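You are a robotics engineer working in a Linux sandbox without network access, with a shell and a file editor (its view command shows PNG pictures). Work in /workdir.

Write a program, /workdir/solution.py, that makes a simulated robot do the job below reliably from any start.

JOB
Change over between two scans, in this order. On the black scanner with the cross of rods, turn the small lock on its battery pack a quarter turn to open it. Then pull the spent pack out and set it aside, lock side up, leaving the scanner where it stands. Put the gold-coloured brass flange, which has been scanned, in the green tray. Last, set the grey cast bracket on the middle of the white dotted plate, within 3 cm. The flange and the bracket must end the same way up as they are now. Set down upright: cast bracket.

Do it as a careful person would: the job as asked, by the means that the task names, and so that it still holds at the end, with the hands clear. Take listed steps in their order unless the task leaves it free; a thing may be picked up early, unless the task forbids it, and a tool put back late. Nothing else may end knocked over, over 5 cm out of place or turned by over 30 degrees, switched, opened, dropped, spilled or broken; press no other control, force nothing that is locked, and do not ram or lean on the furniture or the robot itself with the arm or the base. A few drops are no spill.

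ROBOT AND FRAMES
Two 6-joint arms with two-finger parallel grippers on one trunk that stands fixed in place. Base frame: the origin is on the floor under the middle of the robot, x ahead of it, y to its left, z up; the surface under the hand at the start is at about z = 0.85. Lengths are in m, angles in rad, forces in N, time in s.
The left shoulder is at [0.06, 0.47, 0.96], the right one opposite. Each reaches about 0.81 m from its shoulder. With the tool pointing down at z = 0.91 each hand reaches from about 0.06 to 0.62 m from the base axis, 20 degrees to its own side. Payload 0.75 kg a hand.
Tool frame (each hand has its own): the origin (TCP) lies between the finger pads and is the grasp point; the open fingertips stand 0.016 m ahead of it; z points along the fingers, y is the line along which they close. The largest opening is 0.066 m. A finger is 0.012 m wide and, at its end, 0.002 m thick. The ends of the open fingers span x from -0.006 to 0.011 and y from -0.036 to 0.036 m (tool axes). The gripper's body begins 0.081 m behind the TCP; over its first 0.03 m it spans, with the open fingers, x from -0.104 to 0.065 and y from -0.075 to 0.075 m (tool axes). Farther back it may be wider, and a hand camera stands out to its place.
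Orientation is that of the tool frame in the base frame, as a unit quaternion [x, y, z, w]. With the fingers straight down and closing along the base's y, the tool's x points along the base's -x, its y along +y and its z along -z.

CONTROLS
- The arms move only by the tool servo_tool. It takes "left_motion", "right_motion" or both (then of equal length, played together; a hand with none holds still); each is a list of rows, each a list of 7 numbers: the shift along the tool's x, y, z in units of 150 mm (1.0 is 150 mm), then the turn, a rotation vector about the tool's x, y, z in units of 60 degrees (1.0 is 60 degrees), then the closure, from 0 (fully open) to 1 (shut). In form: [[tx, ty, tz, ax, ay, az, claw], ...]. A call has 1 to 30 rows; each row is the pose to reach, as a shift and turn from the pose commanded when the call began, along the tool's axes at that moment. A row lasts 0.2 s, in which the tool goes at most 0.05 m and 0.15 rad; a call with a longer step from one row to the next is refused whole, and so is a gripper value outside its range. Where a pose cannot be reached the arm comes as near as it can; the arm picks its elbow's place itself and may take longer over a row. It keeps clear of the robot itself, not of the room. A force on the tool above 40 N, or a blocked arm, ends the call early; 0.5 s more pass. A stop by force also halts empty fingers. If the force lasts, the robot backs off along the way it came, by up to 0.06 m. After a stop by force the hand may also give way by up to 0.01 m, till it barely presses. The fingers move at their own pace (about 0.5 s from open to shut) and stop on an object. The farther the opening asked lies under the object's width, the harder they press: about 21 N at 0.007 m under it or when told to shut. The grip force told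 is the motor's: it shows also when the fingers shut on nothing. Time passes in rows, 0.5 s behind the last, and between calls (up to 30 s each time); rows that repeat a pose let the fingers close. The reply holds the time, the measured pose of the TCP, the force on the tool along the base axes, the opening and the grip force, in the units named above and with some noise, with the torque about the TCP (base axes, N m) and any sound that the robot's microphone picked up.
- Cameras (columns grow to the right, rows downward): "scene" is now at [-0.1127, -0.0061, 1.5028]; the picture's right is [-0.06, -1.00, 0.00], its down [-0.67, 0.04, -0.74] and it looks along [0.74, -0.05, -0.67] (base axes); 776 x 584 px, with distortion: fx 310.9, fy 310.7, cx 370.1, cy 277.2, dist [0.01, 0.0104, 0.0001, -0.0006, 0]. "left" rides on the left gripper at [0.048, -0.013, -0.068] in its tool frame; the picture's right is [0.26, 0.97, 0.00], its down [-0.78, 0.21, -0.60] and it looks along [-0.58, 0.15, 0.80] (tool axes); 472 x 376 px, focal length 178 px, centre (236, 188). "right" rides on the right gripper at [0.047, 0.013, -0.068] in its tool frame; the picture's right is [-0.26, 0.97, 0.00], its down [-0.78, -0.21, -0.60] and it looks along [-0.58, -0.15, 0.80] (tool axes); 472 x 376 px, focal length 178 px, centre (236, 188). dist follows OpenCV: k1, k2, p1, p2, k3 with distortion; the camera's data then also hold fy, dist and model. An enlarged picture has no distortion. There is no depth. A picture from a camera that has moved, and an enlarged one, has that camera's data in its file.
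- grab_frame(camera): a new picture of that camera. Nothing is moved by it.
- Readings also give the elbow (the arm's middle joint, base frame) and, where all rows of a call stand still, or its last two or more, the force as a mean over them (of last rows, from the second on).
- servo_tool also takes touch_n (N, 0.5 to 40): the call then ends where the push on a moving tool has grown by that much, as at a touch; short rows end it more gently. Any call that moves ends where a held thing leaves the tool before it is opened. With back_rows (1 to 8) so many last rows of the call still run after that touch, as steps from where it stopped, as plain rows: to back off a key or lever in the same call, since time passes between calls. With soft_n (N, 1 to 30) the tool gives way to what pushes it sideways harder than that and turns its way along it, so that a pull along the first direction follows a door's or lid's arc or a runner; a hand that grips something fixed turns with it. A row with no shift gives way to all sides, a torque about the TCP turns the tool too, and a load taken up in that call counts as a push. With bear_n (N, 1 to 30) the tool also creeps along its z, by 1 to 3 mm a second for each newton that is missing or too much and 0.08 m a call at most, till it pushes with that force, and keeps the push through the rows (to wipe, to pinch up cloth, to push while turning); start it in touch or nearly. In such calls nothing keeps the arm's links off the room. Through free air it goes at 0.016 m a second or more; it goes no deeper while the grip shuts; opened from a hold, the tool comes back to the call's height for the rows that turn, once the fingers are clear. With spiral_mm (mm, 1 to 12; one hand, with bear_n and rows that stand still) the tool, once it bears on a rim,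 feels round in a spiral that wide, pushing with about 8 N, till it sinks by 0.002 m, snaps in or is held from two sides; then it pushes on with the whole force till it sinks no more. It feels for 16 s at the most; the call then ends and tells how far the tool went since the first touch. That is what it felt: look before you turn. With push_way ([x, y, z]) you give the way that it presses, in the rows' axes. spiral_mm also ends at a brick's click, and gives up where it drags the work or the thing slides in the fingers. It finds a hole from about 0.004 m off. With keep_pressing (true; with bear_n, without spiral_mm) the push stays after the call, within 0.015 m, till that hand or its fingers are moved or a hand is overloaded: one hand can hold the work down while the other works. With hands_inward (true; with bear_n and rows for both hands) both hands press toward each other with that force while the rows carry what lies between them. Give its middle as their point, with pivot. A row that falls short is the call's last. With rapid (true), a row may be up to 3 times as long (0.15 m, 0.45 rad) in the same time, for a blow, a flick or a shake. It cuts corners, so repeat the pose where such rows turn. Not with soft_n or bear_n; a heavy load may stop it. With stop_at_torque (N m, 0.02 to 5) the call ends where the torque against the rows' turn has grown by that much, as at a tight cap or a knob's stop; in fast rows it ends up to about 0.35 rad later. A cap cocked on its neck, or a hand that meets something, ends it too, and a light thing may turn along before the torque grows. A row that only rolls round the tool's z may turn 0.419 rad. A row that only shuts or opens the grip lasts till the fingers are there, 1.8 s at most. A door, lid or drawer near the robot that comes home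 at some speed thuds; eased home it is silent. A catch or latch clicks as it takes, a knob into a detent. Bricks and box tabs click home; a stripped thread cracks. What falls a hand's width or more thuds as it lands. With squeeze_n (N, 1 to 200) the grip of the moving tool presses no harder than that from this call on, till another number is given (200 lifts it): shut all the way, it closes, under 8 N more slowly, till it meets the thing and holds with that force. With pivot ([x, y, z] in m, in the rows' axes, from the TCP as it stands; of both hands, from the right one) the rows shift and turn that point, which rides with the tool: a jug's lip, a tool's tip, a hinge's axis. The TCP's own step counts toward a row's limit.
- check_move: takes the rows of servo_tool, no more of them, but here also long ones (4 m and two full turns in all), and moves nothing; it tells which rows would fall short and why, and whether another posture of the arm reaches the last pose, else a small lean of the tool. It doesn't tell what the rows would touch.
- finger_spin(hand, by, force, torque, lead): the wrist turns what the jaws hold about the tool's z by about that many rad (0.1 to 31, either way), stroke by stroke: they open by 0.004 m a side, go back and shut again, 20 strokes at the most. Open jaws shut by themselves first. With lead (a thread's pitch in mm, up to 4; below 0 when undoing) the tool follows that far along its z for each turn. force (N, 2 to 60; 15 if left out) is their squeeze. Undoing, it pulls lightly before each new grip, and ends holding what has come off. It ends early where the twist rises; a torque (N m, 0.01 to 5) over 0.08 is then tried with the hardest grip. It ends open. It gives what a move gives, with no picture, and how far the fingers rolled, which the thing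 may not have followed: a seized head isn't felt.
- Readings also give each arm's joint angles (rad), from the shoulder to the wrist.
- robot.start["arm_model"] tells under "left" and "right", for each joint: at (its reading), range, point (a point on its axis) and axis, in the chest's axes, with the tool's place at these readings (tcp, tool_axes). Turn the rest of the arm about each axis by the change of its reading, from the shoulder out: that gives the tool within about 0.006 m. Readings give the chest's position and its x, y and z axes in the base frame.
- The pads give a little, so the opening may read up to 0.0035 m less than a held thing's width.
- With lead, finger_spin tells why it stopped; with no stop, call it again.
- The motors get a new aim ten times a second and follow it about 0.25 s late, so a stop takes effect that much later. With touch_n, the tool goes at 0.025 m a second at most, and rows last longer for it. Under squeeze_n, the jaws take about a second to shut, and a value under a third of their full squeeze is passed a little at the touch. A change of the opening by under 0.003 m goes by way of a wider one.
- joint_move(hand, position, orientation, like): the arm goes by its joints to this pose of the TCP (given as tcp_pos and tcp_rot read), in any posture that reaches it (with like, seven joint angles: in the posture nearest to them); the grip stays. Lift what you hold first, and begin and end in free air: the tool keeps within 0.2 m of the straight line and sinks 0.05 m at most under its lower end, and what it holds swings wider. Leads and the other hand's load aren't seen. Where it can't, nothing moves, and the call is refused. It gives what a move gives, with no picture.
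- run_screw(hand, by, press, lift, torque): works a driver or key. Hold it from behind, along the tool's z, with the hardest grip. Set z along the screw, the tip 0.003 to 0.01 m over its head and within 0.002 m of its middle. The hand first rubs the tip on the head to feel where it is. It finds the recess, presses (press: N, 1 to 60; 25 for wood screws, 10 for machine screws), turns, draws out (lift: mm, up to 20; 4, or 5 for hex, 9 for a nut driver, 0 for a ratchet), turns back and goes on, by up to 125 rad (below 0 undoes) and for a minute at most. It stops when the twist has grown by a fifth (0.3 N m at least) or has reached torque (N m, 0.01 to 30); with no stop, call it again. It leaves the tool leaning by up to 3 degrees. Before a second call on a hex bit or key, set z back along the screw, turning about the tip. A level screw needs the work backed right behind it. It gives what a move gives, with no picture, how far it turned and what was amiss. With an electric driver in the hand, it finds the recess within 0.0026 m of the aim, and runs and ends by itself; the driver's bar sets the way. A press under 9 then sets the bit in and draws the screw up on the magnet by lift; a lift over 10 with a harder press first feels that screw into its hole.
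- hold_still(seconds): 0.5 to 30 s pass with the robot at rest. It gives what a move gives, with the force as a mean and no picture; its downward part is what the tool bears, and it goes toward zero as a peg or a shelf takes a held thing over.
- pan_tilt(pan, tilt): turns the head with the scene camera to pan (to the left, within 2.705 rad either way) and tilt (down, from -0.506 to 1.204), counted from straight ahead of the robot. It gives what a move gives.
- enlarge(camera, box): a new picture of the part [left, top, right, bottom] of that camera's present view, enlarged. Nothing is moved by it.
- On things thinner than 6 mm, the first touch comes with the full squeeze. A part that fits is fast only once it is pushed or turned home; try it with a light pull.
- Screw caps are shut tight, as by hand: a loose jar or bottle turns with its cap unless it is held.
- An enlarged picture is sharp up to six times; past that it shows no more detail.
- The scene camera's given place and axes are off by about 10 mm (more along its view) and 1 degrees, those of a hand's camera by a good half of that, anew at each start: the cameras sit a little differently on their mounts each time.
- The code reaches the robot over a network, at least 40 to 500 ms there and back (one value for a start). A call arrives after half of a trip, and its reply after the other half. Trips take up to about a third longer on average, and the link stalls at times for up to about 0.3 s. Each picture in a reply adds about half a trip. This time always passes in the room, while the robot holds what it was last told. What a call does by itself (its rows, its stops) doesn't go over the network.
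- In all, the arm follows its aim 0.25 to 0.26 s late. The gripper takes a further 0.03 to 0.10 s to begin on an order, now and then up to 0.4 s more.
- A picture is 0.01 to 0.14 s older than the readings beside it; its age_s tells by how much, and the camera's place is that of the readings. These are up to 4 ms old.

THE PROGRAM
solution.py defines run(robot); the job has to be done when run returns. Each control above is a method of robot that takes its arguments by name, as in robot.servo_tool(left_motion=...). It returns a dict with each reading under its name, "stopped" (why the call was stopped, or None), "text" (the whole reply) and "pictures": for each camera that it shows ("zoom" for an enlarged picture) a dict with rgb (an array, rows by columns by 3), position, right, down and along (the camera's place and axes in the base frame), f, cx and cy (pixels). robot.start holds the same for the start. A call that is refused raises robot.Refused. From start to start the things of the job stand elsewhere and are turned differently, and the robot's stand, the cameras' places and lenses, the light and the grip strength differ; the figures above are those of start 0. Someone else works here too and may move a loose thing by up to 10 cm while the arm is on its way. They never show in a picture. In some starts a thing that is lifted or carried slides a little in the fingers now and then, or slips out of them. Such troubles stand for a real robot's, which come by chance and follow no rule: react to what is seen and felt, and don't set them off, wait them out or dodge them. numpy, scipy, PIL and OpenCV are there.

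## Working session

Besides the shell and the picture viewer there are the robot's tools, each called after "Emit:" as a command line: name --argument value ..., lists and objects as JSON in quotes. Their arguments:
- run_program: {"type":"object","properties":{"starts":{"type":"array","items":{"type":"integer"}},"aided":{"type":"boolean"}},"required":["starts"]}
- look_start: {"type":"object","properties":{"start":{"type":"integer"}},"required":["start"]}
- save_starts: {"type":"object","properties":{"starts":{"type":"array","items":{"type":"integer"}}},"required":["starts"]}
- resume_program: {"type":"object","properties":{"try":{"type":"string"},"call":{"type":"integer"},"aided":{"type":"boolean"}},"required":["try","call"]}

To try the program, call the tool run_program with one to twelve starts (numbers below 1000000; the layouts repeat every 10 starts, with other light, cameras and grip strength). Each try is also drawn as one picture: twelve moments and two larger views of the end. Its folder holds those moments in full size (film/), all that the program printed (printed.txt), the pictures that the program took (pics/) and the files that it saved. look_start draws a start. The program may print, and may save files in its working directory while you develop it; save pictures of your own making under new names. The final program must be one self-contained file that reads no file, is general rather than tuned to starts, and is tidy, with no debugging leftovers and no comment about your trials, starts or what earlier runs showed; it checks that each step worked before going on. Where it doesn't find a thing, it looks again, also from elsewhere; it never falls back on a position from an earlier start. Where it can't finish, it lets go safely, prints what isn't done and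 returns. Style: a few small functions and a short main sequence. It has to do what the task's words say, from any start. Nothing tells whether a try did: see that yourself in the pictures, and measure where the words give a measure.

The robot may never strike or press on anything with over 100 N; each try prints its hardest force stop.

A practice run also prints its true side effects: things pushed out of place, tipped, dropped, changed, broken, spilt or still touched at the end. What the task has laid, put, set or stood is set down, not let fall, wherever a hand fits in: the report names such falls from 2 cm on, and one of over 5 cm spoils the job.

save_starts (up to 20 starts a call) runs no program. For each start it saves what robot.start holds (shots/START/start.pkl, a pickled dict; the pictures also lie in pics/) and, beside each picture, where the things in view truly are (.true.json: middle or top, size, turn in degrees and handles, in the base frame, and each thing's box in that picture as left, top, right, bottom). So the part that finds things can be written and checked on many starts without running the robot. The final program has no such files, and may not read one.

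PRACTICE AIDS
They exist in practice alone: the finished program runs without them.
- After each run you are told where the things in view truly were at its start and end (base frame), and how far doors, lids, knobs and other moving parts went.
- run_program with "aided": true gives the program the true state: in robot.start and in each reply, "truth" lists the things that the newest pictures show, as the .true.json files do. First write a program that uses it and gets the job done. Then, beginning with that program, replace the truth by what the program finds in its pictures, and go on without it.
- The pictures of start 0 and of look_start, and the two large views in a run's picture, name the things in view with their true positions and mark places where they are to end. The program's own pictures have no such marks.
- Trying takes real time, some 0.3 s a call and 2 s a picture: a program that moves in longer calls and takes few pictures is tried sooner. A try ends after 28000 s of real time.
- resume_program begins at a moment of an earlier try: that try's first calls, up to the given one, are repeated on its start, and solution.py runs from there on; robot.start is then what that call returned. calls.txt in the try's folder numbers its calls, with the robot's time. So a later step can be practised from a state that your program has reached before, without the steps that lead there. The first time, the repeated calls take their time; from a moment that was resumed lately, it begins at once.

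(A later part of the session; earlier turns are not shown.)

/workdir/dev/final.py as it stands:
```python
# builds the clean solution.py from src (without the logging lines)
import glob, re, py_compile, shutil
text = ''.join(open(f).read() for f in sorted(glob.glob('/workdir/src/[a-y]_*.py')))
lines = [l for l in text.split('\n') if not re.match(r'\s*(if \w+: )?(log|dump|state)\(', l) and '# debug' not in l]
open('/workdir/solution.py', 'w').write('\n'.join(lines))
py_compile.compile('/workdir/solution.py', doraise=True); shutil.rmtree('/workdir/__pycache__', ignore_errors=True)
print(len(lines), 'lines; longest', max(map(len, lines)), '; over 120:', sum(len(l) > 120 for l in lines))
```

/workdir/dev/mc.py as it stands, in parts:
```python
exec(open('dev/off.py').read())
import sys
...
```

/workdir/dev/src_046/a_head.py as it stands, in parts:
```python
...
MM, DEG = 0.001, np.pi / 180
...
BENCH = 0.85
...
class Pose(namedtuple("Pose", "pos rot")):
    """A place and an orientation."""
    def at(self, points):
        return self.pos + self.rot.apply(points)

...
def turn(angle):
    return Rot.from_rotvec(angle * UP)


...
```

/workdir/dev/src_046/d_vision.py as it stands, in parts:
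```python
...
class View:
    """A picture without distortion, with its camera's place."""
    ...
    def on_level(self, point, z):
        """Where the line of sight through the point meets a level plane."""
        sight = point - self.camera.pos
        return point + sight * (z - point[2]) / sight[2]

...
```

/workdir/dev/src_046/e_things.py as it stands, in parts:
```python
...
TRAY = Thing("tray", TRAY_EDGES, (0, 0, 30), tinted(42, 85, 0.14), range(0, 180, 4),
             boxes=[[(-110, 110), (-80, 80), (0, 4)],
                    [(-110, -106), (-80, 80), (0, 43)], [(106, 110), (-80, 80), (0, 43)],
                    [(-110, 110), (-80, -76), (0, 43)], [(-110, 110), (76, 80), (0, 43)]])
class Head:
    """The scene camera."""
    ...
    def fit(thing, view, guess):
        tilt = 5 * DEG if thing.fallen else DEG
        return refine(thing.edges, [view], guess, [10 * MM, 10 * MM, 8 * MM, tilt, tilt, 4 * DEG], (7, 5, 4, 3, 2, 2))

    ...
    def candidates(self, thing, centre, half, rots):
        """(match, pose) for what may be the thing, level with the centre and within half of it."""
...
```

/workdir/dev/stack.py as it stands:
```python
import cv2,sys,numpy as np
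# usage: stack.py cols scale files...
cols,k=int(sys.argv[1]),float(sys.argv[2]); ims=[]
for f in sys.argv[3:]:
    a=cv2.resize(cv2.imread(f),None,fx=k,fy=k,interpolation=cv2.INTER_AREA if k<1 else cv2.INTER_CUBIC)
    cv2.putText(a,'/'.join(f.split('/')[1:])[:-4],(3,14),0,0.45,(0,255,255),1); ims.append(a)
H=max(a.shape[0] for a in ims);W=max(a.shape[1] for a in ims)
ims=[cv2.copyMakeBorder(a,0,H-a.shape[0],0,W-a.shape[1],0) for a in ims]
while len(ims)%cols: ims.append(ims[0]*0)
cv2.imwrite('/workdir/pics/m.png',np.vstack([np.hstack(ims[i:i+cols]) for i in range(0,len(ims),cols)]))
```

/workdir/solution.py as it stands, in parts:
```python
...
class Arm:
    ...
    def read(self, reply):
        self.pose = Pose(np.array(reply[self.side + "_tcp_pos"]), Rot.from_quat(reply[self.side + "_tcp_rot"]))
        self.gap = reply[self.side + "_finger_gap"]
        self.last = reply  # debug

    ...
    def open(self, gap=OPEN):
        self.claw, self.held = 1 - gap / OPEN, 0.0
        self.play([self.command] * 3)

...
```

```bash
cd /workdir && python3 dev/final.py && grep -n "log(\|dump(\|state(\|debug\|open(\|print(\|\.last\b" solution.py | grep -v "arm.open\|def open" ; python3 - <<'E'
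import ast,re,collections
src=open('/workdir/solution.py').read(); tree=ast.parse(src)
names=collections.Counter(re.findall(r'[A-Za-z_]\w*',src))
defs=[n.name for n in ast.walk(tree) if isinstance(n,(ast.FunctionDef,ast.ClassDef))]+[t.id for n in ast.walk(tree) if isinstance(n,ast.Assign) for tt in n.targets for t in ast.walk(tt) if isinstance(t,ast.Name)]
print('used once:',[d for d in set(defs) if names[d]<2])
# unused locals
for f in ast.walk(tree):
    if isinstance(f,ast.FunctionDef):
        st={n.id for n in ast.walk(f) if isinstance(n,ast.Name) and isinstance(n.ctx,ast.Store)}|{a.arg for a in f.args.args}
        ld={n.id for n in ast.walk(f) if isinstance(n,ast.Name) and isinstance(n.ctx,ast.Load)}
        u=st-ld-{'_','self'}
        if u: print(f.name,u)
print(sorted(((f.end_lineno-f.lineno+1,f.name) for f in ast.walk(tree) if isinstance(f,ast.FunctionDef)),reverse=True)[:8])
print([i+1 for i,m in enumerate(zip(src.split('\n'),src.split('\n')[1:],src.split('\n')[2:])) if not any(m)])
E
grep -n -B3 -A2 "^# ------" solution.py | head -90
```

```text
1103 lines; longest 120 ; over 120: 0
1100:            print(f"Stopped: {trouble}. Not done: {', '.join(name for _, name in steps[done:])}.")
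1102:    print("The change-over is done.")
used once: ['run']
[(29, 'approach'), (25, 'refine'), (24, 'search'), (22, 'plan_grip'), (20, 'take'), (20, 'drive'), (19, 'route'), (19, '__init__')]
[155]
94-ORIGIN = Pose(np.zeros(3), turn(0))
95-
96-
97:# ---------------------------------------------------------------- edge models (in mm)
98-
99-class Shape:
--
210-    [box((-110, 110), (-80, 80), (1, 42.5))],
211-    [([(x * 106.7, y * 76.7, 42.5) for x, y in ((1, 1), (1, -1), (-1, -1), (-1, 1), (1, 1))], UP)], spacing=8)
212-
213:# ---------------------------------------------------------------- pictures
214-
215-class View:
--
336-    return View(reply["pictures"]["zoom"], mount)
337-
338-
339:# ---------------------------------------------------------------- the things
340-
341-def tinted(low, high, window):
--
455-        self.mount = Pose(self.mount.pos, self.mount.rot * Rot.from_rotvec(np.cross(seen, exact)))
456-
457-
458:# ---------------------------------------------------------------- arms
459-
460-UPPER, FORE, HAND = 0.306, 0.300, 0.200             # link lengths
--
652-        return pose.swung(self.lean, self.pose.pos)
653-
654-
655:# ---------------------------------------------------------------- planning
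656-
657-PAD = np.array([2, 0, 9]) * MM  # the part of the fingers that grips
--
814-    return put, route(arm, put, load, room)
815-
816-
817:# ---------------------------------------------------------------- the job
818-
819-class Cell:
```

```bash
cd /workdir && python3 - <<'E'
s=open('dev/final.py').read()
s=s.replace("open('/workdir/solution.py', 'w').write('\\n'.join(lines))","out = re.sub(r'\\n+(?=# -----)', '\\n\\n\\n', re.sub(r'\\n{4,}', '\\n\\n\\n', '\\n'.join(lines)))\nopen('/workdir/solution.py', 'w').write(out.rstrip() + '\\n')")
open('dev/final.py','w').write(s)
E
python3 dev/final.py && cp solution.py dev/final_048.py && cp -r src dev/src_048 && md5sum solution.py && sed -n 150,160p solution.py
```

```text
1103 lines; longest 120 ; over 120: 0
500bc60b2128c4bf2b9d641899b49471  solution.py
    return np.vstack([ring(centre, radius, axis, count)[1:] for centre in (start, end)])


def hole(centre, radius, count=8):
    return ring(centre, radius, UP, count)[::-1], UP


def fingers(gap):
    """The fingers' outline as the hand camera sees it (tool frame)."""
    lines = ([(7.3, 0, 16), (-2.4, 0, 16), (-15.5, 3.6, -20)],
             [(13.3, 15.4, -14), (7.3, 2.3, 16)],
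```

Emit:
run_program --starts '[300,301,302,303,304,305,306,307,308,309,310,317]'

```text
start 300: the program ran to its end; ended at 420 s after 181 calls; force stops 0; side effects: none; picture: runs/048_start300/film.png
truly, at the start (base frame, m): scanner battery lock middle [0.692, 0.276, 0.992], turned to 0.0 degrees (shut 0.0, open 90.0); laser scanner middle [0.652, 0.279, 0.939], turned -94.0 degrees; brass flange middle [0.54, -0.09, 0.886], turned 0.0 degrees; pass tray top [0.395, 0.114, 0.854], turned 167.0 degrees; cast bracket middle [0.376, -0.219, 0.882], turned 174.0 degrees; calibration plate middle [0.54, -0.09, 0.858], turned 0.0 degrees; parts tray middle [0.395, 0.114, 0.872], turned 167.0 degrees; battery pack middle [0.703, 0.275, 0.971], turned -94.0 degrees
truly, at the end (base frame, m): scanner battery lock middle [0.529, 0.316, 0.885], turned to 90.0 degrees (shut 0.0, open 90.0); laser scanner middle [0.653, 0.279, 0.939], turned -94.0 degrees; brass flange middle [0.424, 0.093, 0.874], turned 75.0 degrees; pass tray top [0.395, 0.114, 0.854], turned 167.0 degrees; cast bracket middle [0.547, -0.085, 0.898], turned 38.0 degrees; calibration plate middle [0.54, -0.09, 0.858], turned 0.0 degrees; parts tray middle [0.395, 0.114, 0.872], turned 167.0 degrees
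truly, parts that move: scanner battery lock turns from 0 (shut) to 90 (open) degrees: 0 at the start, 0 to 90 on the way, 90 at the end; scan button slides from 0 (shut) to 3 (open) mm: -0 at the start, -0 to -0 on the way, -0 at the end; clear button slides from 0 (shut) to 3 (open) mm: -0 at the start, -0 to -0 on the way, -0 at the end; print button slides from 0 (shut) to 3 (open) mm: -0 at the start, -0 to -0 on the way, -0 at the end; mode dial turns from -55 (shut) to 55 (open) degrees: -55 at the start, -55 to -55 on the way, -55 at the end; light button slides from 0 (shut) to 3 (open) mm: -0 at the start, -0 to -0 on the way, -0 at the end; cell top drawer slides from 0 (shut) to 400 (open) mm: 0 at the start, 0 to 0 on the way, 0 at the end
The change-over is done.

start 301: the program ran to its end; ended at 328 s after 170 calls; force stops 0; side effects: none; picture: runs/048_start301/film.png
truly, at the start (base frame, m): scanner battery lock middle [0.604, 0.372, 0.992], turned to 0.0 degrees (shut 0.0, open 90.0); laser scanner middle [0.6, 0.332, 0.939], turned -6.0 degrees; brass flange middle [0.54, -0.09, 0.886], turned 0.0 degrees; pass tray top [0.383, 0.128, 0.854], turned 9.0 degrees; cast bracket middle [0.33, -0.141, 0.882], turned -63.0 degrees; calibration plate middle [0.54, -0.09, 0.858], turned 0.0 degrees; upright monitor middle [0.54, 0.661, 1.185], turned 0.0 degrees; parts tray middle [0.383, 0.128, 0.872], turned 9.0 degrees
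truly, at the end (base frame, m): scanner battery lock middle [0.484, 0.371, 0.885], turned to 90.0 degrees (shut 0.0, open 90.0); laser scanner middle [0.602, 0.331, 0.939], turned -3.0 degrees; brass flange middle [0.346, 0.114, 0.874], turned 22.0 degrees; pass tray top [0.383, 0.128, 0.854], turned 9.0 degrees; cast bracket middle [0.545, -0.087, 0.898], turned 38.0 degrees; calibration plate middle [0.54, -0.09, 0.858], turned 0.0 degrees; parts tray middle [0.383, 0.128, 0.872], turned 9.0 degrees; battery pack middle [0.487, 0.382, 0.865], turned -15.0 degrees
truly, parts that move: scanner battery lock turns from 0 (shut) to 90 (open) degrees: 0 at the start, 0 to 90 on the way, 90 at the end; print button slides from 0 (shut) to 3 (open) mm: -0 at the start, -0 to -0 on the way, -0 at the end; mode dial turns from -55 (shut) to 55 (open) degrees: -55 at the start, -55 to -55 on the way, -55 at the end; light button slides from 0 (shut) to 3 (open) mm: -0 at the start, -0 to -0 on the way, -0 at the end; scan button slides from 0 (shut) to 3 (open) mm: -0 at the start, -0 to -0 on the way, -0 at the end; clear button slides from 0 (shut) to 3 (open) mm: -0 at the start, -0 to -0 on the way, -0 at the end; cell top drawer slides from 0 (shut) to 400 (open) mm: 0 at the start, 0 to 0 on the way, 0 at the end
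The change-over is done.

start 302: the program ran to its end; ended at 284 s after 161 calls; force stops 0; side effects: none; picture: runs/048_start302/film.png
truly, at the start (base frame, m): scanner battery lock middle [0.614, 0.343, 0.992], turned to 0.0 degrees (shut 0.0, open 90.0); laser scanner middle [0.653, 0.334, 0.939], turned 78.0 degrees; brass flange middle [0.54, -0.19, 0.886], turned 0.0 degrees; pass tray top [0.418, 0.056, 0.854], turned 5.0 degrees; cast bracket middle [0.365, -0.224, 0.882], turned 61.0 degrees; calibration plate middle [0.54, -0.19, 0.858], turned 0.0 degrees; upright monitor middle [0.54, 0.561, 1.185], turned 0.0 degrees; parts tray middle [0.418, 0.056, 0.872], turned 5.0 degrees
truly, at the end (base frame, m): scanner battery lock middle [0.505, 0.289, 0.885], turned to 90.0 degrees (shut 0.0, open 90.0); laser scanner middle [0.652, 0.335, 0.939], turned 79.0 degrees; brass flange middle [0.388, 0.057, 0.874], turned 15.0 degrees; pass tray top [0.418, 0.056, 0.854], turned 5.0 degrees; cast bracket middle [0.544, -0.19, 0.898], turned 32.0 degrees; calibration plate middle [0.54, -0.19, 0.858], turned 0.0 degrees; upright monitor middle [0.54, 0.561, 1.185], turned 0.0 degrees
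truly, parts that move: scanner battery lock turns from 0 (shut) to 90 (open) degrees: 0 at the start, 0 to 90 on the way, 90 at the end; scan button slides from 0 (shut) to 3 (open) mm: -0 at the start, -0 to -0 on the way, -0 at the end; clear button slides from 0 (shut) to 3 (open) mm: -0 at the start, -0 to -0 on the way, -0 at the end; cell top drawer slides from 0 (shut) to 400 (open) mm: 0 at the start, 0 to 0 on the way, 0 at the end
The change-over is done.

start 303: the program ran to its end; ended at 351 s after 177 calls; force stops 2, the hardest at 40 N; side effects: none; picture: runs/048_start303/film.png
truly, at the start (base frame, m): scanner battery lock middle [0.586, 0.345, 0.992], turned to 0.0 degrees (shut 0.0, open 90.0); laser scanner middle [0.616, 0.32, 0.939], turned 49.0 degrees; brass flange middle [0.54, -0.09, 0.886], turned 0.0 degrees; pass tray top [0.503, 0.097, 0.854], turned -177.0 degrees; cast bracket middle [0.374, -0.142, 0.882], turned -66.0 degrees; calibration plate middle [0.54, -0.09, 0.858], turned 0.0 degrees; upright monitor middle [0.54, 0.661, 1.185], turned 0.0 degrees; scan button middle [0.622, -0.6, 0.904], slid to -0.0 (shut 0.0, open 0.003); clear button middle [0.622, -0.645, 0.904], slid to -0.0 (shut 0.0, open 0.003)
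truly, at the end (base frame, m): scanner battery lock middle [0.482, 0.273, 0.885], turned to 89.9 degrees (shut 0.0, open 90.0); laser scanner middle [0.616, 0.323, 0.939], turned 53.0 degrees; brass flange middle [0.459, 0.073, 0.874], turned 39.0 degrees; pass tray top [0.497, 0.084, 0.854], turned -177.0 degrees; cast bracket middle [0.543, -0.084, 0.898], turned 37.0 degrees; calibration plate middle [0.54, -0.09, 0.858], turned 0.0 degrees; battery pack middle [0.471, 0.274, 0.865], turned 85.0 degrees
truly, parts that move: scanner battery lock turns from 0 (shut) to 90 (open) degrees: 0 at the start, 0 to 89.9 on the way, 89.9 at the end; scan button slides from 0 (shut) to 3 (open) mm: -0 at the start, -0 to -0 on the way, -0 at the end; clear button slides from 0 (shut) to 3 (open) mm: -0 at the start, -0 to -0 on the way, -0 at the end; mode dial turns from -55 (shut) to 55 (open) degrees: -55 at the start, -55 to -55 on the way, -55 at the end; print button slides from 0 (shut) to 3 (open) mm: -0 at the start, -0 to -0 on the way, -0 at the end; light button slides from 0 (shut) to 3 (open) mm: -0 at the start, -0 to -0 on the way, -0 at the end; cell top drawer slides from 0 (shut) to 400 (open) mm: 0 at the start, 0 to 0 on the way, 0 at the end
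The change-over is done.

start 304: the program ran to its end; ended at 292 s after 165 calls; force stops 0; side effects: none; picture: runs/048_start304/film.png
truly, at the start (base frame, m): scanner battery lock middle [0.589, 0.229, 0.992], turned to 0.0 degrees (shut 0.0, open 90.0); laser scanner middle [0.611, 0.196, 0.939], turned 33.0 degrees; brass flange middle [0.54, -0.19, 0.886], turned 0.0 degrees; pass tray top [0.366, -0.058, 0.854], turned -97.0 degrees; cast bracket middle [0.356, -0.239, 0.882], turned -91.0 degrees; calibration plate middle [0.54, -0.19, 0.858], turned 0.0 degrees; parts tray middle [0.366, -0.058, 0.872], turned -97.0 degrees; upright monitor middle [0.54, 0.562, 1.185], turned -1.0 degrees
truly, at the end (base frame, m): scanner battery lock middle [0.488, 0.172, 0.885], turned to 90.0 degrees (shut 0.0, open 90.0); laser scanner middle [0.611, 0.197, 0.939], turned 35.0 degrees; brass flange middle [0.384, -0.049, 0.874], turned 35.0 degrees; pass tray top [0.366, -0.058, 0.854], turned -97.0 degrees; cast bracket middle [0.539, -0.185, 0.898], turned 27.0 degrees; calibration plate middle [0.54, -0.19, 0.858], turned 0.0 degrees; upright monitor middle [0.54, 0.562, 1.185], turned -1.0 degrees
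truly, parts that move: scanner battery lock turns from 0 (shut) to 90 (open) degrees: 0 at the start, 0 to 90 on the way, 90 at the end; scan button slides from 0 (shut) to 3 (open) mm: -0 at the start, -0 to -0 on the way, -0 at the end; clear button slides from 0 (shut) to 3 (open) mm: -0 at the start, -0 to -0 on the way, -0 at the end; cell top drawer slides from 0 (shut) to 400 (open) mm: 0 at the start, 0 to 0 on the way, 0 at the end
The change-over is done.

start 305: the simulator could not run this start; take another

start 306: the program ran to its end; ended at 425 s after 204 calls; force stops 0; side effects: none; picture: runs/048_start306/film.png
truly, at the start (base frame, m): scanner battery lock middle [0.669, 0.354, 0.992], turned to 0.0 degrees (shut 0.0, open 90.0); laser scanner middle [0.709, 0.354, 0.939], turned 90.0 degrees; brass flange middle [0.59, -0.14, 0.886], turned 0.0 degrees; pass tray top [0.622, 0.075, 0.854], turned 143.0 degrees; cast bracket middle [0.448, -0.246, 0.882], turned 148.0 degrees; calibration plate middle [0.59, -0.14, 0.858], turned 0.0 degrees; upright monitor middle [0.59, 0.611, 1.185], turned 0.0 degrees
truly, at the end (base frame, m): scanner battery lock middle [0.584, 0.263, 0.885], turned to 90.0 degrees (shut 0.0, open 90.0); laser scanner middle [0.708, 0.354, 0.939], turned 89.0 degrees; brass flange middle [0.588, 0.102, 0.874], turned 24.0 degrees; pass tray top [0.622, 0.075, 0.854], turned 143.0 degrees; cast bracket middle [0.588, -0.127, 0.898], turned 38.0 degrees; calibration plate middle [0.59, -0.14, 0.858], turned 0.0 degrees
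truly, parts that move: scanner battery lock turns from 0 (shut) to 90 (open) degrees: 0 at the start, 0 to 90 on the way, 90 at the end; scan button slides from 0 (shut) to 3 (open) mm: -0 at the start, -0 to -0 on the way, -0 at the end; clear button slides from 0 (shut) to 3 (open) mm: -0 at the start, -0 to -0 on the way, -0 at the end; cell top drawer slides from 0 (shut) to 400 (open) mm: 0 at the start, 0 to 0 on the way, 0 at the end
The change-over is done.

start 307: the program ran to its end; ended at 338 s after 163 calls; force stops 0; side effects: none; picture: runs/048_start307/film.png
truly, at the start (base frame, m): scanner battery lock middle [0.712, 0.226, 0.992], turned to 0.0 degrees (shut 0.0, open 90.0); laser scanner middle [0.752, 0.229, 0.939], turned 95.0 degrees; brass flange middle [0.54, -0.29, 0.886], turned 0.0 degrees; pass tray top [0.525, -0.045, 0.854], turned -34.0 degrees; cast bracket middle [0.339, -0.253, 0.882], turned 84.0 degrees; calibration plate middle [0.54, -0.29, 0.858], turned 0.0 degrees; upright monitor middle [0.54, 0.461, 1.185], turned 0.0 degrees; parts tray middle [0.525, -0.045, 0.872], turned -34.0 degrees
truly, at the end (base frame, m): scanner battery lock middle [0.645, 0.126, 0.885], turned to 90.0 degrees (shut 0.0, open 90.0); laser scanner middle [0.749, 0.229, 0.939], turned 94.0 degrees; brass flange middle [0.511, -0.047, 0.874], turned 42.0 degrees; pass tray top [0.526, -0.044, 0.854], turned -34.0 degrees; cast bracket middle [0.542, -0.284, 0.898], turned 19.0 degrees; calibration plate middle [0.54, -0.29, 0.858], turned 0.0 degrees; upright monitor middle [0.54, 0.461, 1.185], turned 0.0 degrees
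truly, parts that move: scanner battery lock turns from 0 (shut) to 90 (open) degrees: 0 at the start, 0 to 90 on the way, 90 at the end
The change-over is done.

start 308: the program ran to its end; ended at 401 s after 211 calls; force stops 1, the hardest at 40 N; side effects: none; picture: runs/048_start308/film.png
truly, at the start (base frame, m): scanner battery lock middle [0.576, 0.33, 0.992], turned to 0.0 degrees (shut 0.0, open 90.0); laser scanner middle [0.603, 0.3, 0.939], turned 43.0 degrees; brass flange middle [0.54, -0.19, 0.886], turned 0.0 degrees; pass tray top [0.564, 0.017, 0.854], turned -116.0 degrees; cast bracket middle [0.33, -0.32, 0.882], turned 12.0 degrees; calibration plate middle [0.54, -0.19, 0.858], turned 0.0 degrees; upright monitor middle [0.54, 0.561, 1.185], turned 0.0 degrees; parts tray middle [0.564, 0.017, 0.872], turned -116.0 degrees
truly, at the end (base frame, m): scanner battery lock middle [0.462, 0.29, 0.885], turned to 89.9 degrees (shut 0.0, open 90.0); laser scanner middle [0.604, 0.304, 0.939], turned 47.0 degrees; brass flange middle [0.565, 0.049, 0.874], turned 6.0 degrees; pass tray top [0.564, 0.017, 0.854], turned -116.0 degrees; cast bracket middle [0.549, -0.183, 0.898], turned 36.0 degrees; calibration plate middle [0.54, -0.19, 0.858], turned 0.0 degrees; battery pack middle [0.452, 0.294, 0.865], turned 68.0 degrees
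truly, parts that move: scanner battery lock turns from 0 (shut) to 90 (open) degrees: 0 at the start, 0 to 89.9 on the way, 89.9 at the end; scan button slides from 0 (shut) to 3 (open) mm: -0 at the start, -0 to -0 on the way, -0 at the end; clear button slides from 0 (shut) to 3 (open) mm: -0 at the start, -0 to -0 on the way, -0 at the end; cell top drawer slides from 0 (shut) to 400 (open) mm: 0 at the start, 0 to 0 on the way, 0 at the end
The change-over is done.

start 309: the program ran to its end; ended at 269 s after 156 calls; force stops 0; side effects: none; picture: runs/048_start309/film.png
truly, at the start (base frame, m): scanner battery lock middle [0.622, 0.292, 0.992], turned to 0.0 degrees (shut 0.0, open 90.0); laser scanner middle [0.661, 0.284, 0.939], turned 79.0 degrees; brass flange middle [0.54, -0.09, 0.886], turned 0.0 degrees; pass tray top [0.414, 0.144, 0.854], turned 41.0 degrees; cast bracket middle [0.425, -0.195, 0.882], turned -2.0 degrees; calibration plate middle [0.54, -0.09, 0.858], turned 0.0 degrees; upright monitor middle [0.54, 0.661, 1.185], turned 0.0 degrees; scan button middle [0.622, -0.6, 0.904], slid to -0.0 (shut 0.0, open 0.003); clear button middle [0.622, -0.645, 0.904], slid to -0.0 (shut 0.0, open 0.003)
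truly, at the end (base frame, m): scanner battery lock middle [0.506, 0.32, 0.885], turned to 90.0 degrees (shut 0.0, open 90.0); laser scanner middle [0.66, 0.285, 0.939], turned 79.0 degrees; brass flange middle [0.399, 0.103, 0.874], turned 46.0 degrees; pass tray top [0.415, 0.143, 0.854], turned 41.0 degrees; cast bracket middle [0.545, -0.09, 0.898], turned 40.0 degrees; calibration plate middle [0.54, -0.09, 0.858], turned 0.0 degrees; parts tray middle [0.415, 0.143, 0.872], turned 41.0 degrees
truly, parts that move: scanner battery lock turns from 0 (shut) to 90 (open) degrees: 0 at the start, 0 to 90 on the way, 90 at the end; scan button slides from 0 (shut) to 3 (open) mm: -0 at the start, -0 to -0 on the way, -0 at the end; clear button slides from 0 (shut) to 3 (open) mm: -0 at the start, -0 to -0 on the way, -0 at the end; mode dial turns from -55 (shut) to 55 (open) degrees: -55 at the start, -55 to -55 on the way, -55 at the end; print button slides from 0 (shut) to 3 (open) mm: -0 at the start, -0 to -0 on the way, -0 at the end; light button slides from 0 (shut) to 3 (open) mm: -0 at the start, -0 to -0 on the way, -0 at the end; cell top drawer slides from 0 (shut) to 400 (open) mm: 0 at the start, 0 to 0 on the way, 0 at the end
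The change-over is done.

start 310: the simulator could not run this start; take another

start 317: the simulator could not run this start; take another
```

```bash
cd /workdir; ls runs/048_start303 runs/048_start303/film; for n in 303 308 300 306; do echo == $n; awk '{printf "%s:%s:%s ", $1,$2,substr($4,1,4)} NF>4{printf "<<%s>> ", $0}' runs/048_start$n/calls.txt | cut -c1-200; grep -i "stop\|left the" runs/048_start$n/calls.txt | head; ls runs/048_start$n/pics | wc -l; done
```

```text
runs/048_start303:
calls.txt
film
film.png
pics
printed.txt
solution.py

runs/048_start303/film:
00_0s.png
01_21s.png
02_44s.png
03_63s.png
04_89s.png
05_109s.png
06_139s.png
07_168s.png
08_209s.png
09_247s.png
10_312s.png
11_351s.png
== 303
1:4.5:serv 2:9.1:serv 3:12.0:serv 4:12.2:grab 5:12.8:enla 6:14.7:serv 7:17.4:serv 8:17.7:grab 9:18.2:enla 10:21.4:serv 11:24.1:serv 12:25.5:pan_ 13:26.8:hold 14:27.0:grab 15:27.4:enla 16:29.3:enla 17:
168
== 308
1:5.3:serv 2:9.9:serv 3:12.8:serv 4:13.1:grab 5:13.6:enla 6:20.6:serv 7:21.5:serv 8:24.2:serv 9:24.6:grab 10:25.1:enla 11:28.3:serv 12:31.1:serv 13:32.4:pan_ 14:33.7:hold 15:33.9:grab 16:34.4:enla 17:
208
== 300
1:5.3:serv 2:7.0:serv 3:10.1:serv 4:10.5:grab 5:11.2:enla 6:18.3:serv 7:25.2:serv 8:31.1:serv 9:34.2:serv 10:34.5:grab 11:35.2:enla 12:38.5:serv 13:41.6:serv 14:43.1:pan_ 15:44.4:hold 16:44.8:grab 17:
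160
== 306
1:4.3:serv 2:8.8:serv 3:12.0:serv 4:12.3:grab 5:13.0:enla 6:20.1:serv 7:26.9:serv 8:29.5:serv 9:32.6:serv 10:32.9:grab 11:33.6:enla 12:37.0:serv 13:39.9:serv 14:41.3:pan_ 15:42.6:hold 16:42.9:grab 17:
182
```

View /workdir/runs/048_start303/film.png

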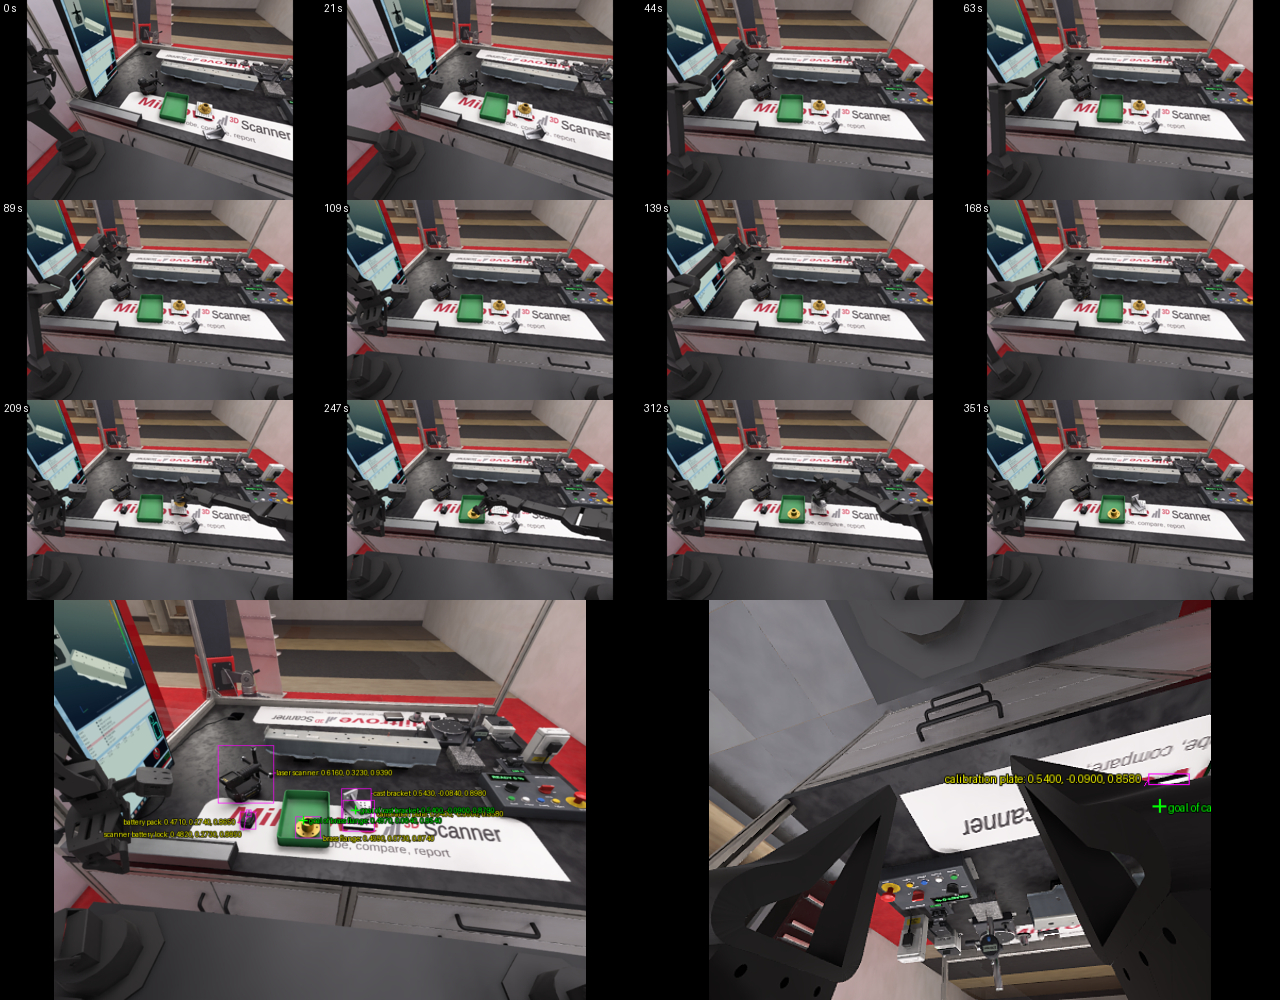

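View /workdir/runs/048_start308/film.png

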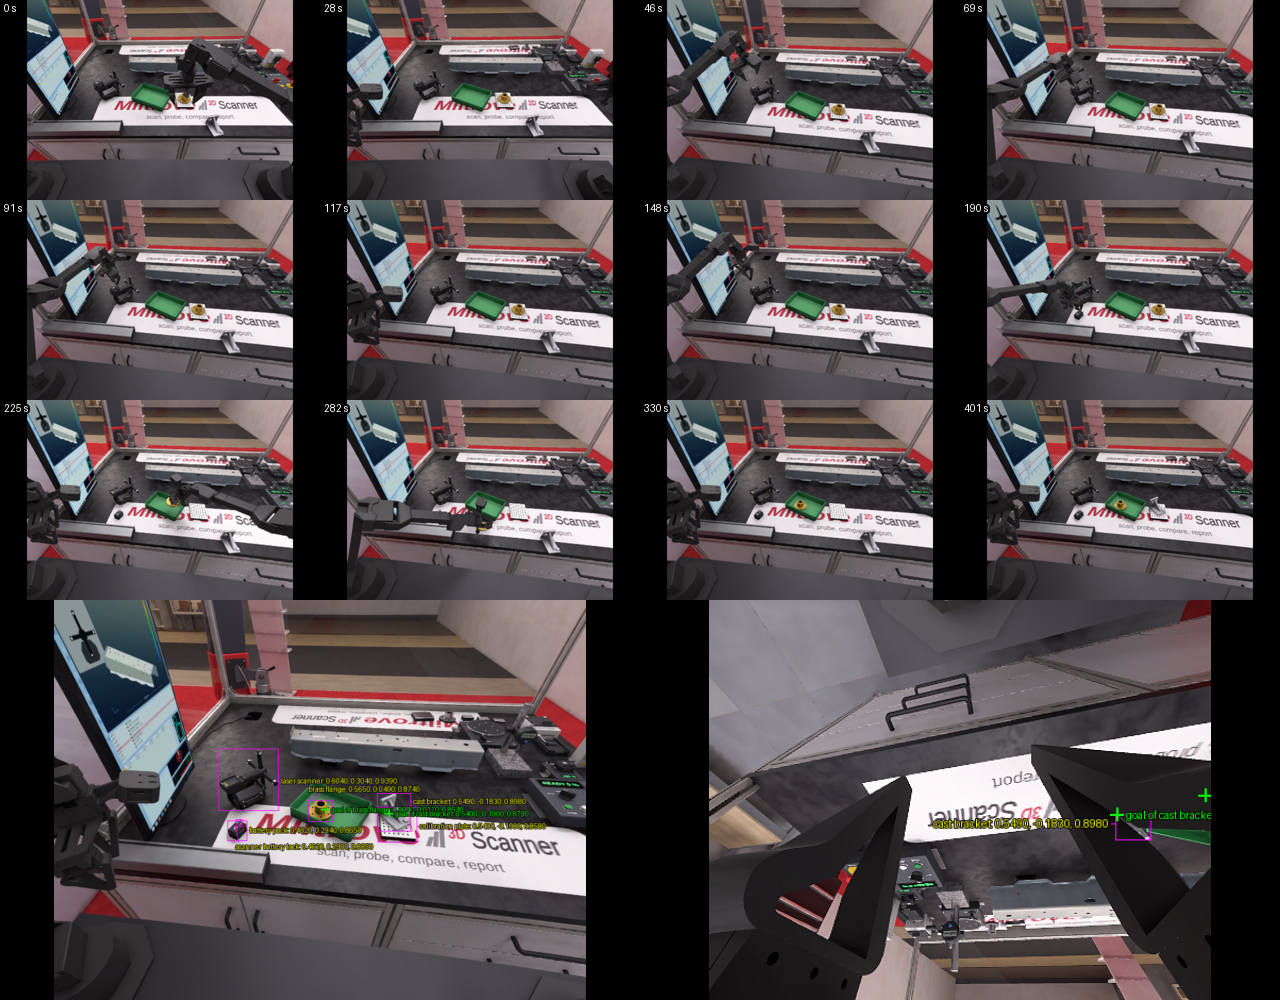

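```bash
cd /workdir && sed -n '108,150p' runs/048_start308/calls.txt | awk '{printf "%s:%s:%s  ", $1,$2,substr($4,1,4)}'; echo; ls runs/048_start308/pics | grep png | tr '\n' ' '; cat runs/048_start308/pics/$(ls runs/048_start308/pics | grep json | sed -n 50p)
```

```text
108:227.8:enla  109:228.3:enla  110:228.8:enla  111:230.2:serv  112:232.1:serv  113:235.9:serv  114:236.2:enla  115:236.6:enla  116:238.2:enla  117:238.6:enla  118:241.0:serv  119:242.6:serv  120:244.8:serv  121:246.6:serv  122:248.2:serv  123:249.7:serv  124:251.9:serv  125:252.2:grab  126:252.5:enla  127:259.0:serv  128:259.2:enla  129:259.6:enla  130:260.1:enla  131:260.9:enla  132:266.6:serv  133:266.9:enla  134:267.3:grab  135:267.7:enla  136:274.4:serv  137:276.2:serv  138:277.6:serv  139:277.8:grab  140:278.3:enla  141:279.9:serv  142:281.5:serv  143:283.1:serv  144:285.1:serv  145:287.1:serv  146:291.4:serv  147:291.8:enla  148:292.2:enla  149:294.0:enla  150:294.4:enla  
000_left.png 000_right.png 000_scene.png 006_left.png 007_zoom.png 012_right.png 013_zoom.png 020_scene.png 021_zoom.png 022_zoom.png 023_zoom.png 028_zoom.png 029_left.png 030_zoom.png 034_left.png 035_zoom.png 036_left.png 037_zoom.png 054_left.png 055_zoom.png 056_left.png 058_zoom.png 064_zoom.png 065_zoom.png 067_zoom.png 068_zoom.png 069_zoom.png 071_zoom.png 072_zoom.png 073_zoom.png 074_zoom.png 075_zoom.png 077_zoom.png 078_zoom.png 079_zoom.png 081_zoom.png 082_zoom.png 086_zoom.png 087_left.png 088_zoom.png 092_left.png 093_zoom.png 110_left.png 111_zoom.png 113_zoom.png 114_zoom.png 117_zoom.png 118_right.png 119_zoom.png 122_right.png 123_zoom.png 133_zoom.png 134_zoom.png 135_zoom.png 136_zoom.png 137_zoom.png 141_zoom.png 142_zoom.png 143_zoom.png 145_zoom.png 154_right.png 155_zoom.png 157_zoom.png 158_zoom.png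 159_zoom.png 160_zoom.png 163_zoom.png 164_left.png 165_zoom.png 169_left.png 170_zoom.png 178_zoom.png 179_zoom.png 180_zoom.png 181_zoom.png 182_zoom.png 186_zoom.png 187_zoom.png 196_left.png 197_zoom.png 200_zoom.png 201_zoom.png 202_zoom.png 203_zoom.png 205_zoom.png 206_zoom.png 207_zoom.png 209_zoom.png 210_zoom.png 211_right.png 212_zoom.png 215_right.png 216_zoom.png 225_zoom.png 226_zoom.png 227_zoom.png 228_zoom.png 229_zoom.png 232_zoom.png 233_zoom.png 241_right.png 242_zoom.png 247_zoom.png 248_zoom.png {"position": [0.4538, -0.2106, 0.9577], "right": [-0.0902, 0.9837, 0.156], "down": [0.2755, -0.1259, 0.953], "along": [0.9571, 0.1288, -0.2596], "f": 178.3, "cx": 236.0, "cy": 188.0, "age_s": 0.023}
```

```bash
cd /workdir && sed -n '92,110p' runs/048_start308/calls.txt | awk '{printf "%s:%s:%s  ", $1,$2,substr($4,1,4)}'; P=runs/048_start308/pics; python3 dev/stack.py 3 0.6 $P/133_zoom.png $P/137_zoom.png $P/141_zoom.png $P/145_zoom.png $P/154_right.png $P/157_zoom.png
```

```text
92:201.4:enla  93:201.8:grab  94:202.3:enla  95:209.0:serv  96:210.8:serv  97:211.1:grab  98:211.5:enla  99:213.1:serv  100:214.5:serv  101:216.1:serv  102:217.7:serv  103:219.7:serv  104:221.4:serv  105:225.2:serv  106:225.5:enla  107:225.9:enla  108:227.8:enla  109:228.3:enla  110:228.8:enla  
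```

View /workdir/pics/m.png

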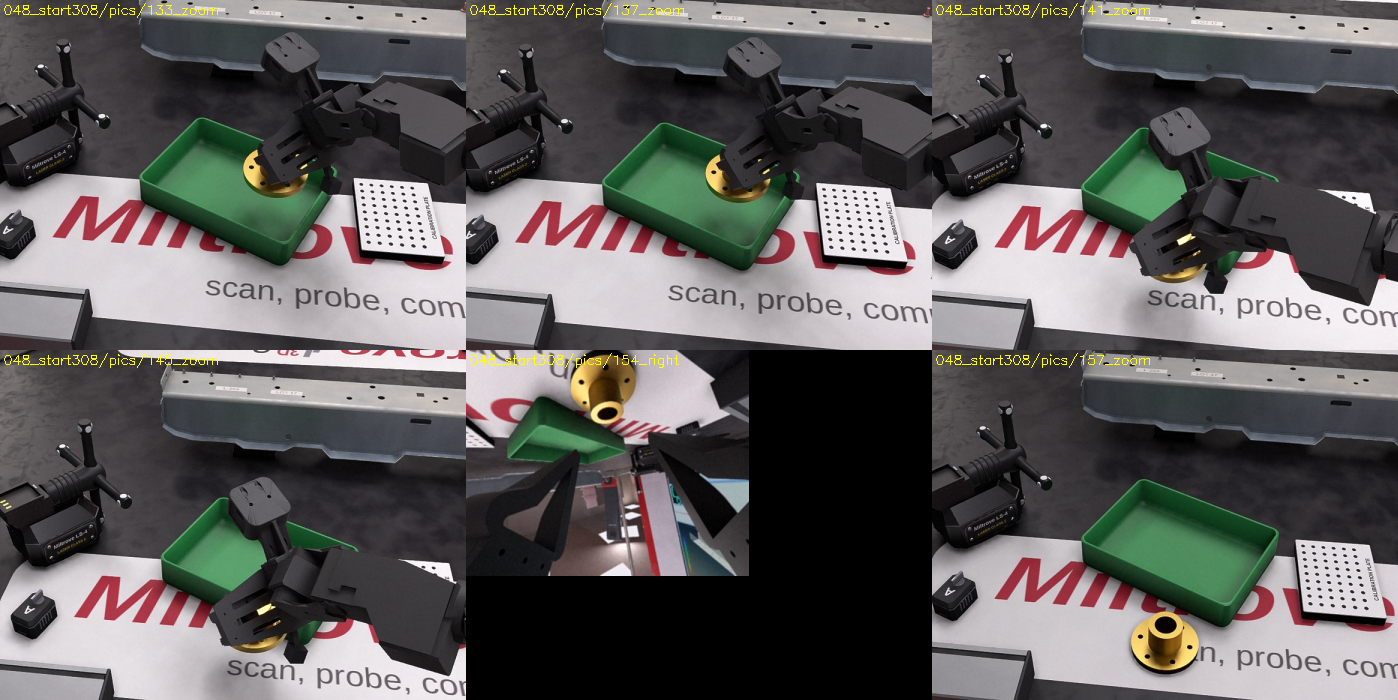

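```bash
cd /workdir && cat > dev/v3.py <<'E'
exec(open('dev/off.py').read())
import json,sys
from PIL import Image
def load(f):
    d=json.load(open(f.replace('.png','.json'))); d['rgb']=np.array(Image.open(f).convert('RGB')); return View(d)
P=sys.argv[1]+'/pics/'; x,y,a=map(float,sys.argv[2:5])
for n in sys.argv[5:]:
    v=load(P+n+'_zoom.png')
    out=[]
    for dx,dy in ((0,0),(.01,0),(-.01,0),(0,.01),(0,-.01)):
        m,p=Head.fit(TRAY,v,Pose(np.array([x+dx,y+dy,BENCH]),turn(a*DEG)))
        an=p.at(TRAY.anchor); q=p.pos+v.on_level(an,BENCH+TRAY.anchor[2])-an
        out.append('%.2f %s %.0f'%(m,(q[:2]/MM).round(),p.yaw/DEG))
    print(n,round(v.f),' | '.join(out))
    if 800<v.f<900:
        class H(Head):
            def view(s,*a): return v
        for m,p in H(None).candidates(TRAY,np.array([x,y,BENCH+.005]),0.14,TRAY.upright): print('    cand %.2f'%m,p.pos/MM,p.yaw/DEG)
E
python3 dev/v3.py runs/048_start308 .564 .017 64 065 067 068 113 133 134 135 136 137 141 142 143 145 158
```

```text
065 849 0.40 [558.  16.] 63 | 0.21 [564.  18.] 64 | 0.41 [554.  12.] 63 | 0.38 [564.  27.] 63 | 0.56 [554.   3.] 62
    cand 0.70 [537.   -1.4 861.5] 62.999852837541965
    cand 0.29 [509.8   4.  848.1] 63.34844560866383
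    cand 0.36 [505.9  16.3 857.4] 64.91291274326727
    cand 0.26 [527.9  -0.9 856.5] 53.171108498278706
    cand 0.41 [505.2 -16.3 854.3] 152.79774922537328
    cand 0.25 [524.5   1.4 855.6] 75.17858366295425
067 1096 0.39 [560.  20.] 63 | 0.13 [571.  18.] 65 | 0.38 [554.  12.] 63 | 0.38 [564.  28.] 63 | 0.41 [555.   7.] 64
068 850 0.41 [557.  14.] 63 | 0.21 [565.  19.] 64 | 0.41 [554.  12.] 63 | 0.38 [563.  26.] 63 | 0.56 [554.   3.] 62
    cand 0.70 [537.   -1.3 861.3] 63.04331903302416
    cand 0.28 [509.4   3.9 848.4] 63.326615070281406
    cand 0.31 [507.4  16.2 852.9] 66.84075566246985
    cand 0.39 [537.3  -3.7 857.6] 67.45792357716996
    cand 0.26 [527.5  -0.9 857.1] 53.18466092568597
    cand 0.40 [503.1 -15.9 856.6] 152.8794173184067
113 1096 0.39 [560.  20.] 63 | 0.11 [573.  16.] 65 | 0.38 [554.  12.] 63 | 0.38 [564.  28.] 63 | 0.40 [555.   6.] 64
133 1101 0.35 [561.  22.] 63 | 0.14 [574.  20.] 65 | 0.36 [554.  13.] 63 | 0.35 [565.  30.] 63 | 0.27 [556.   7.] 65
134 849 0.36 [561.  22.] 63 | 0.19 [565.  20.] 66 | 0.36 [554.  12.] 63 | 0.35 [567.  34.] 64 | 0.48 [554.   3.] 62
    cand 0.58 [537.6  -0.8 859.8] 63.235161744027344
    cand 0.35 [579.9   9.3 857.2] 153.25490453461475
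    cand 0.27 [502.9   5.9 855.5] 63.692603597351635
    cand 0.25 [531.2  -0.6 852.3] 52.87249477060314
    cand 0.22 [531.8   1.7 857.9] 70.55226264936763
    cand 0.25 [688.  -23.4 852.9] -2.8755346362837515
135 1101 0.35 [561.  22.] 63 | 0.14 [572.  19.] 65 | 0.36 [554.  12.] 63 | 0.35 [565.  30.] 63 | 0.31 [556.   7.] 65
136 1101 0.34 [561.  22.] 63 | 0.14 [573.  20.] 66 | 0.36 [554.  13.] 63 | 0.34 [565.  31.] 63 | 0.29 [556.   4.] 65
137 1101 0.35 [561.  22.] 63 | 0.14 [573.  19.] 65 | 0.35 [554.  13.] 63 | 0.34 [565.  31.] 63 | 0.32 [556.   7.] 65
141 1101 0.29 [559.  19.] 65 | 0.16 [571.  18.] 65 | 0.29 [559.  19.] 65 | 0.29 [563.  26.] 64 | 0.25 [557.  10.] 64
142 848 0.30 [560.  20.] 65 | 0.17 [574.  17.] 65 | 0.30 [559.  19.] 65 | 0.29 [563.  26.] 64 | 0.39 [553.   3.] 62
    cand 0.41 [538.9  -1.2 859.8] 63.350784183832
    cand 0.41 [538.9  -1.3 859.8] 63.51839874250788
    cand 0.33 [582.1  13.  854.6] 152.2496250515371
    cand 0.30 [516.   15.2 853.6] 62.297745524814694
    cand 0.23 [503.5  12.8 859.4] 68.08243126368907
    cand 0.28 [544.5  37.4 846.4] 155.64741148123736
143 1096 0.27 [560.  19.] 66 | 0.16 [572.  17.] 65 | 0.29 [559.  19.] 65 | 0.28 [563.  25.] 64 | 0.25 [557.   9.] 64
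145 1101 0.28 [559.  20.] 65 | 0.16 [572.  18.] 65 | 0.29 [559.  18.] 65 | 0.29 [562.  25.] 64 | 0.25 [557.  10.] 64
158 1697 0.23 [561.  17.] 63 | 0.11 [573.  18.] 64 | 0.36 [555.  14.] 63 | 0.34 [565.  29.] 63 | 0.19 [561.   7.] 63
```

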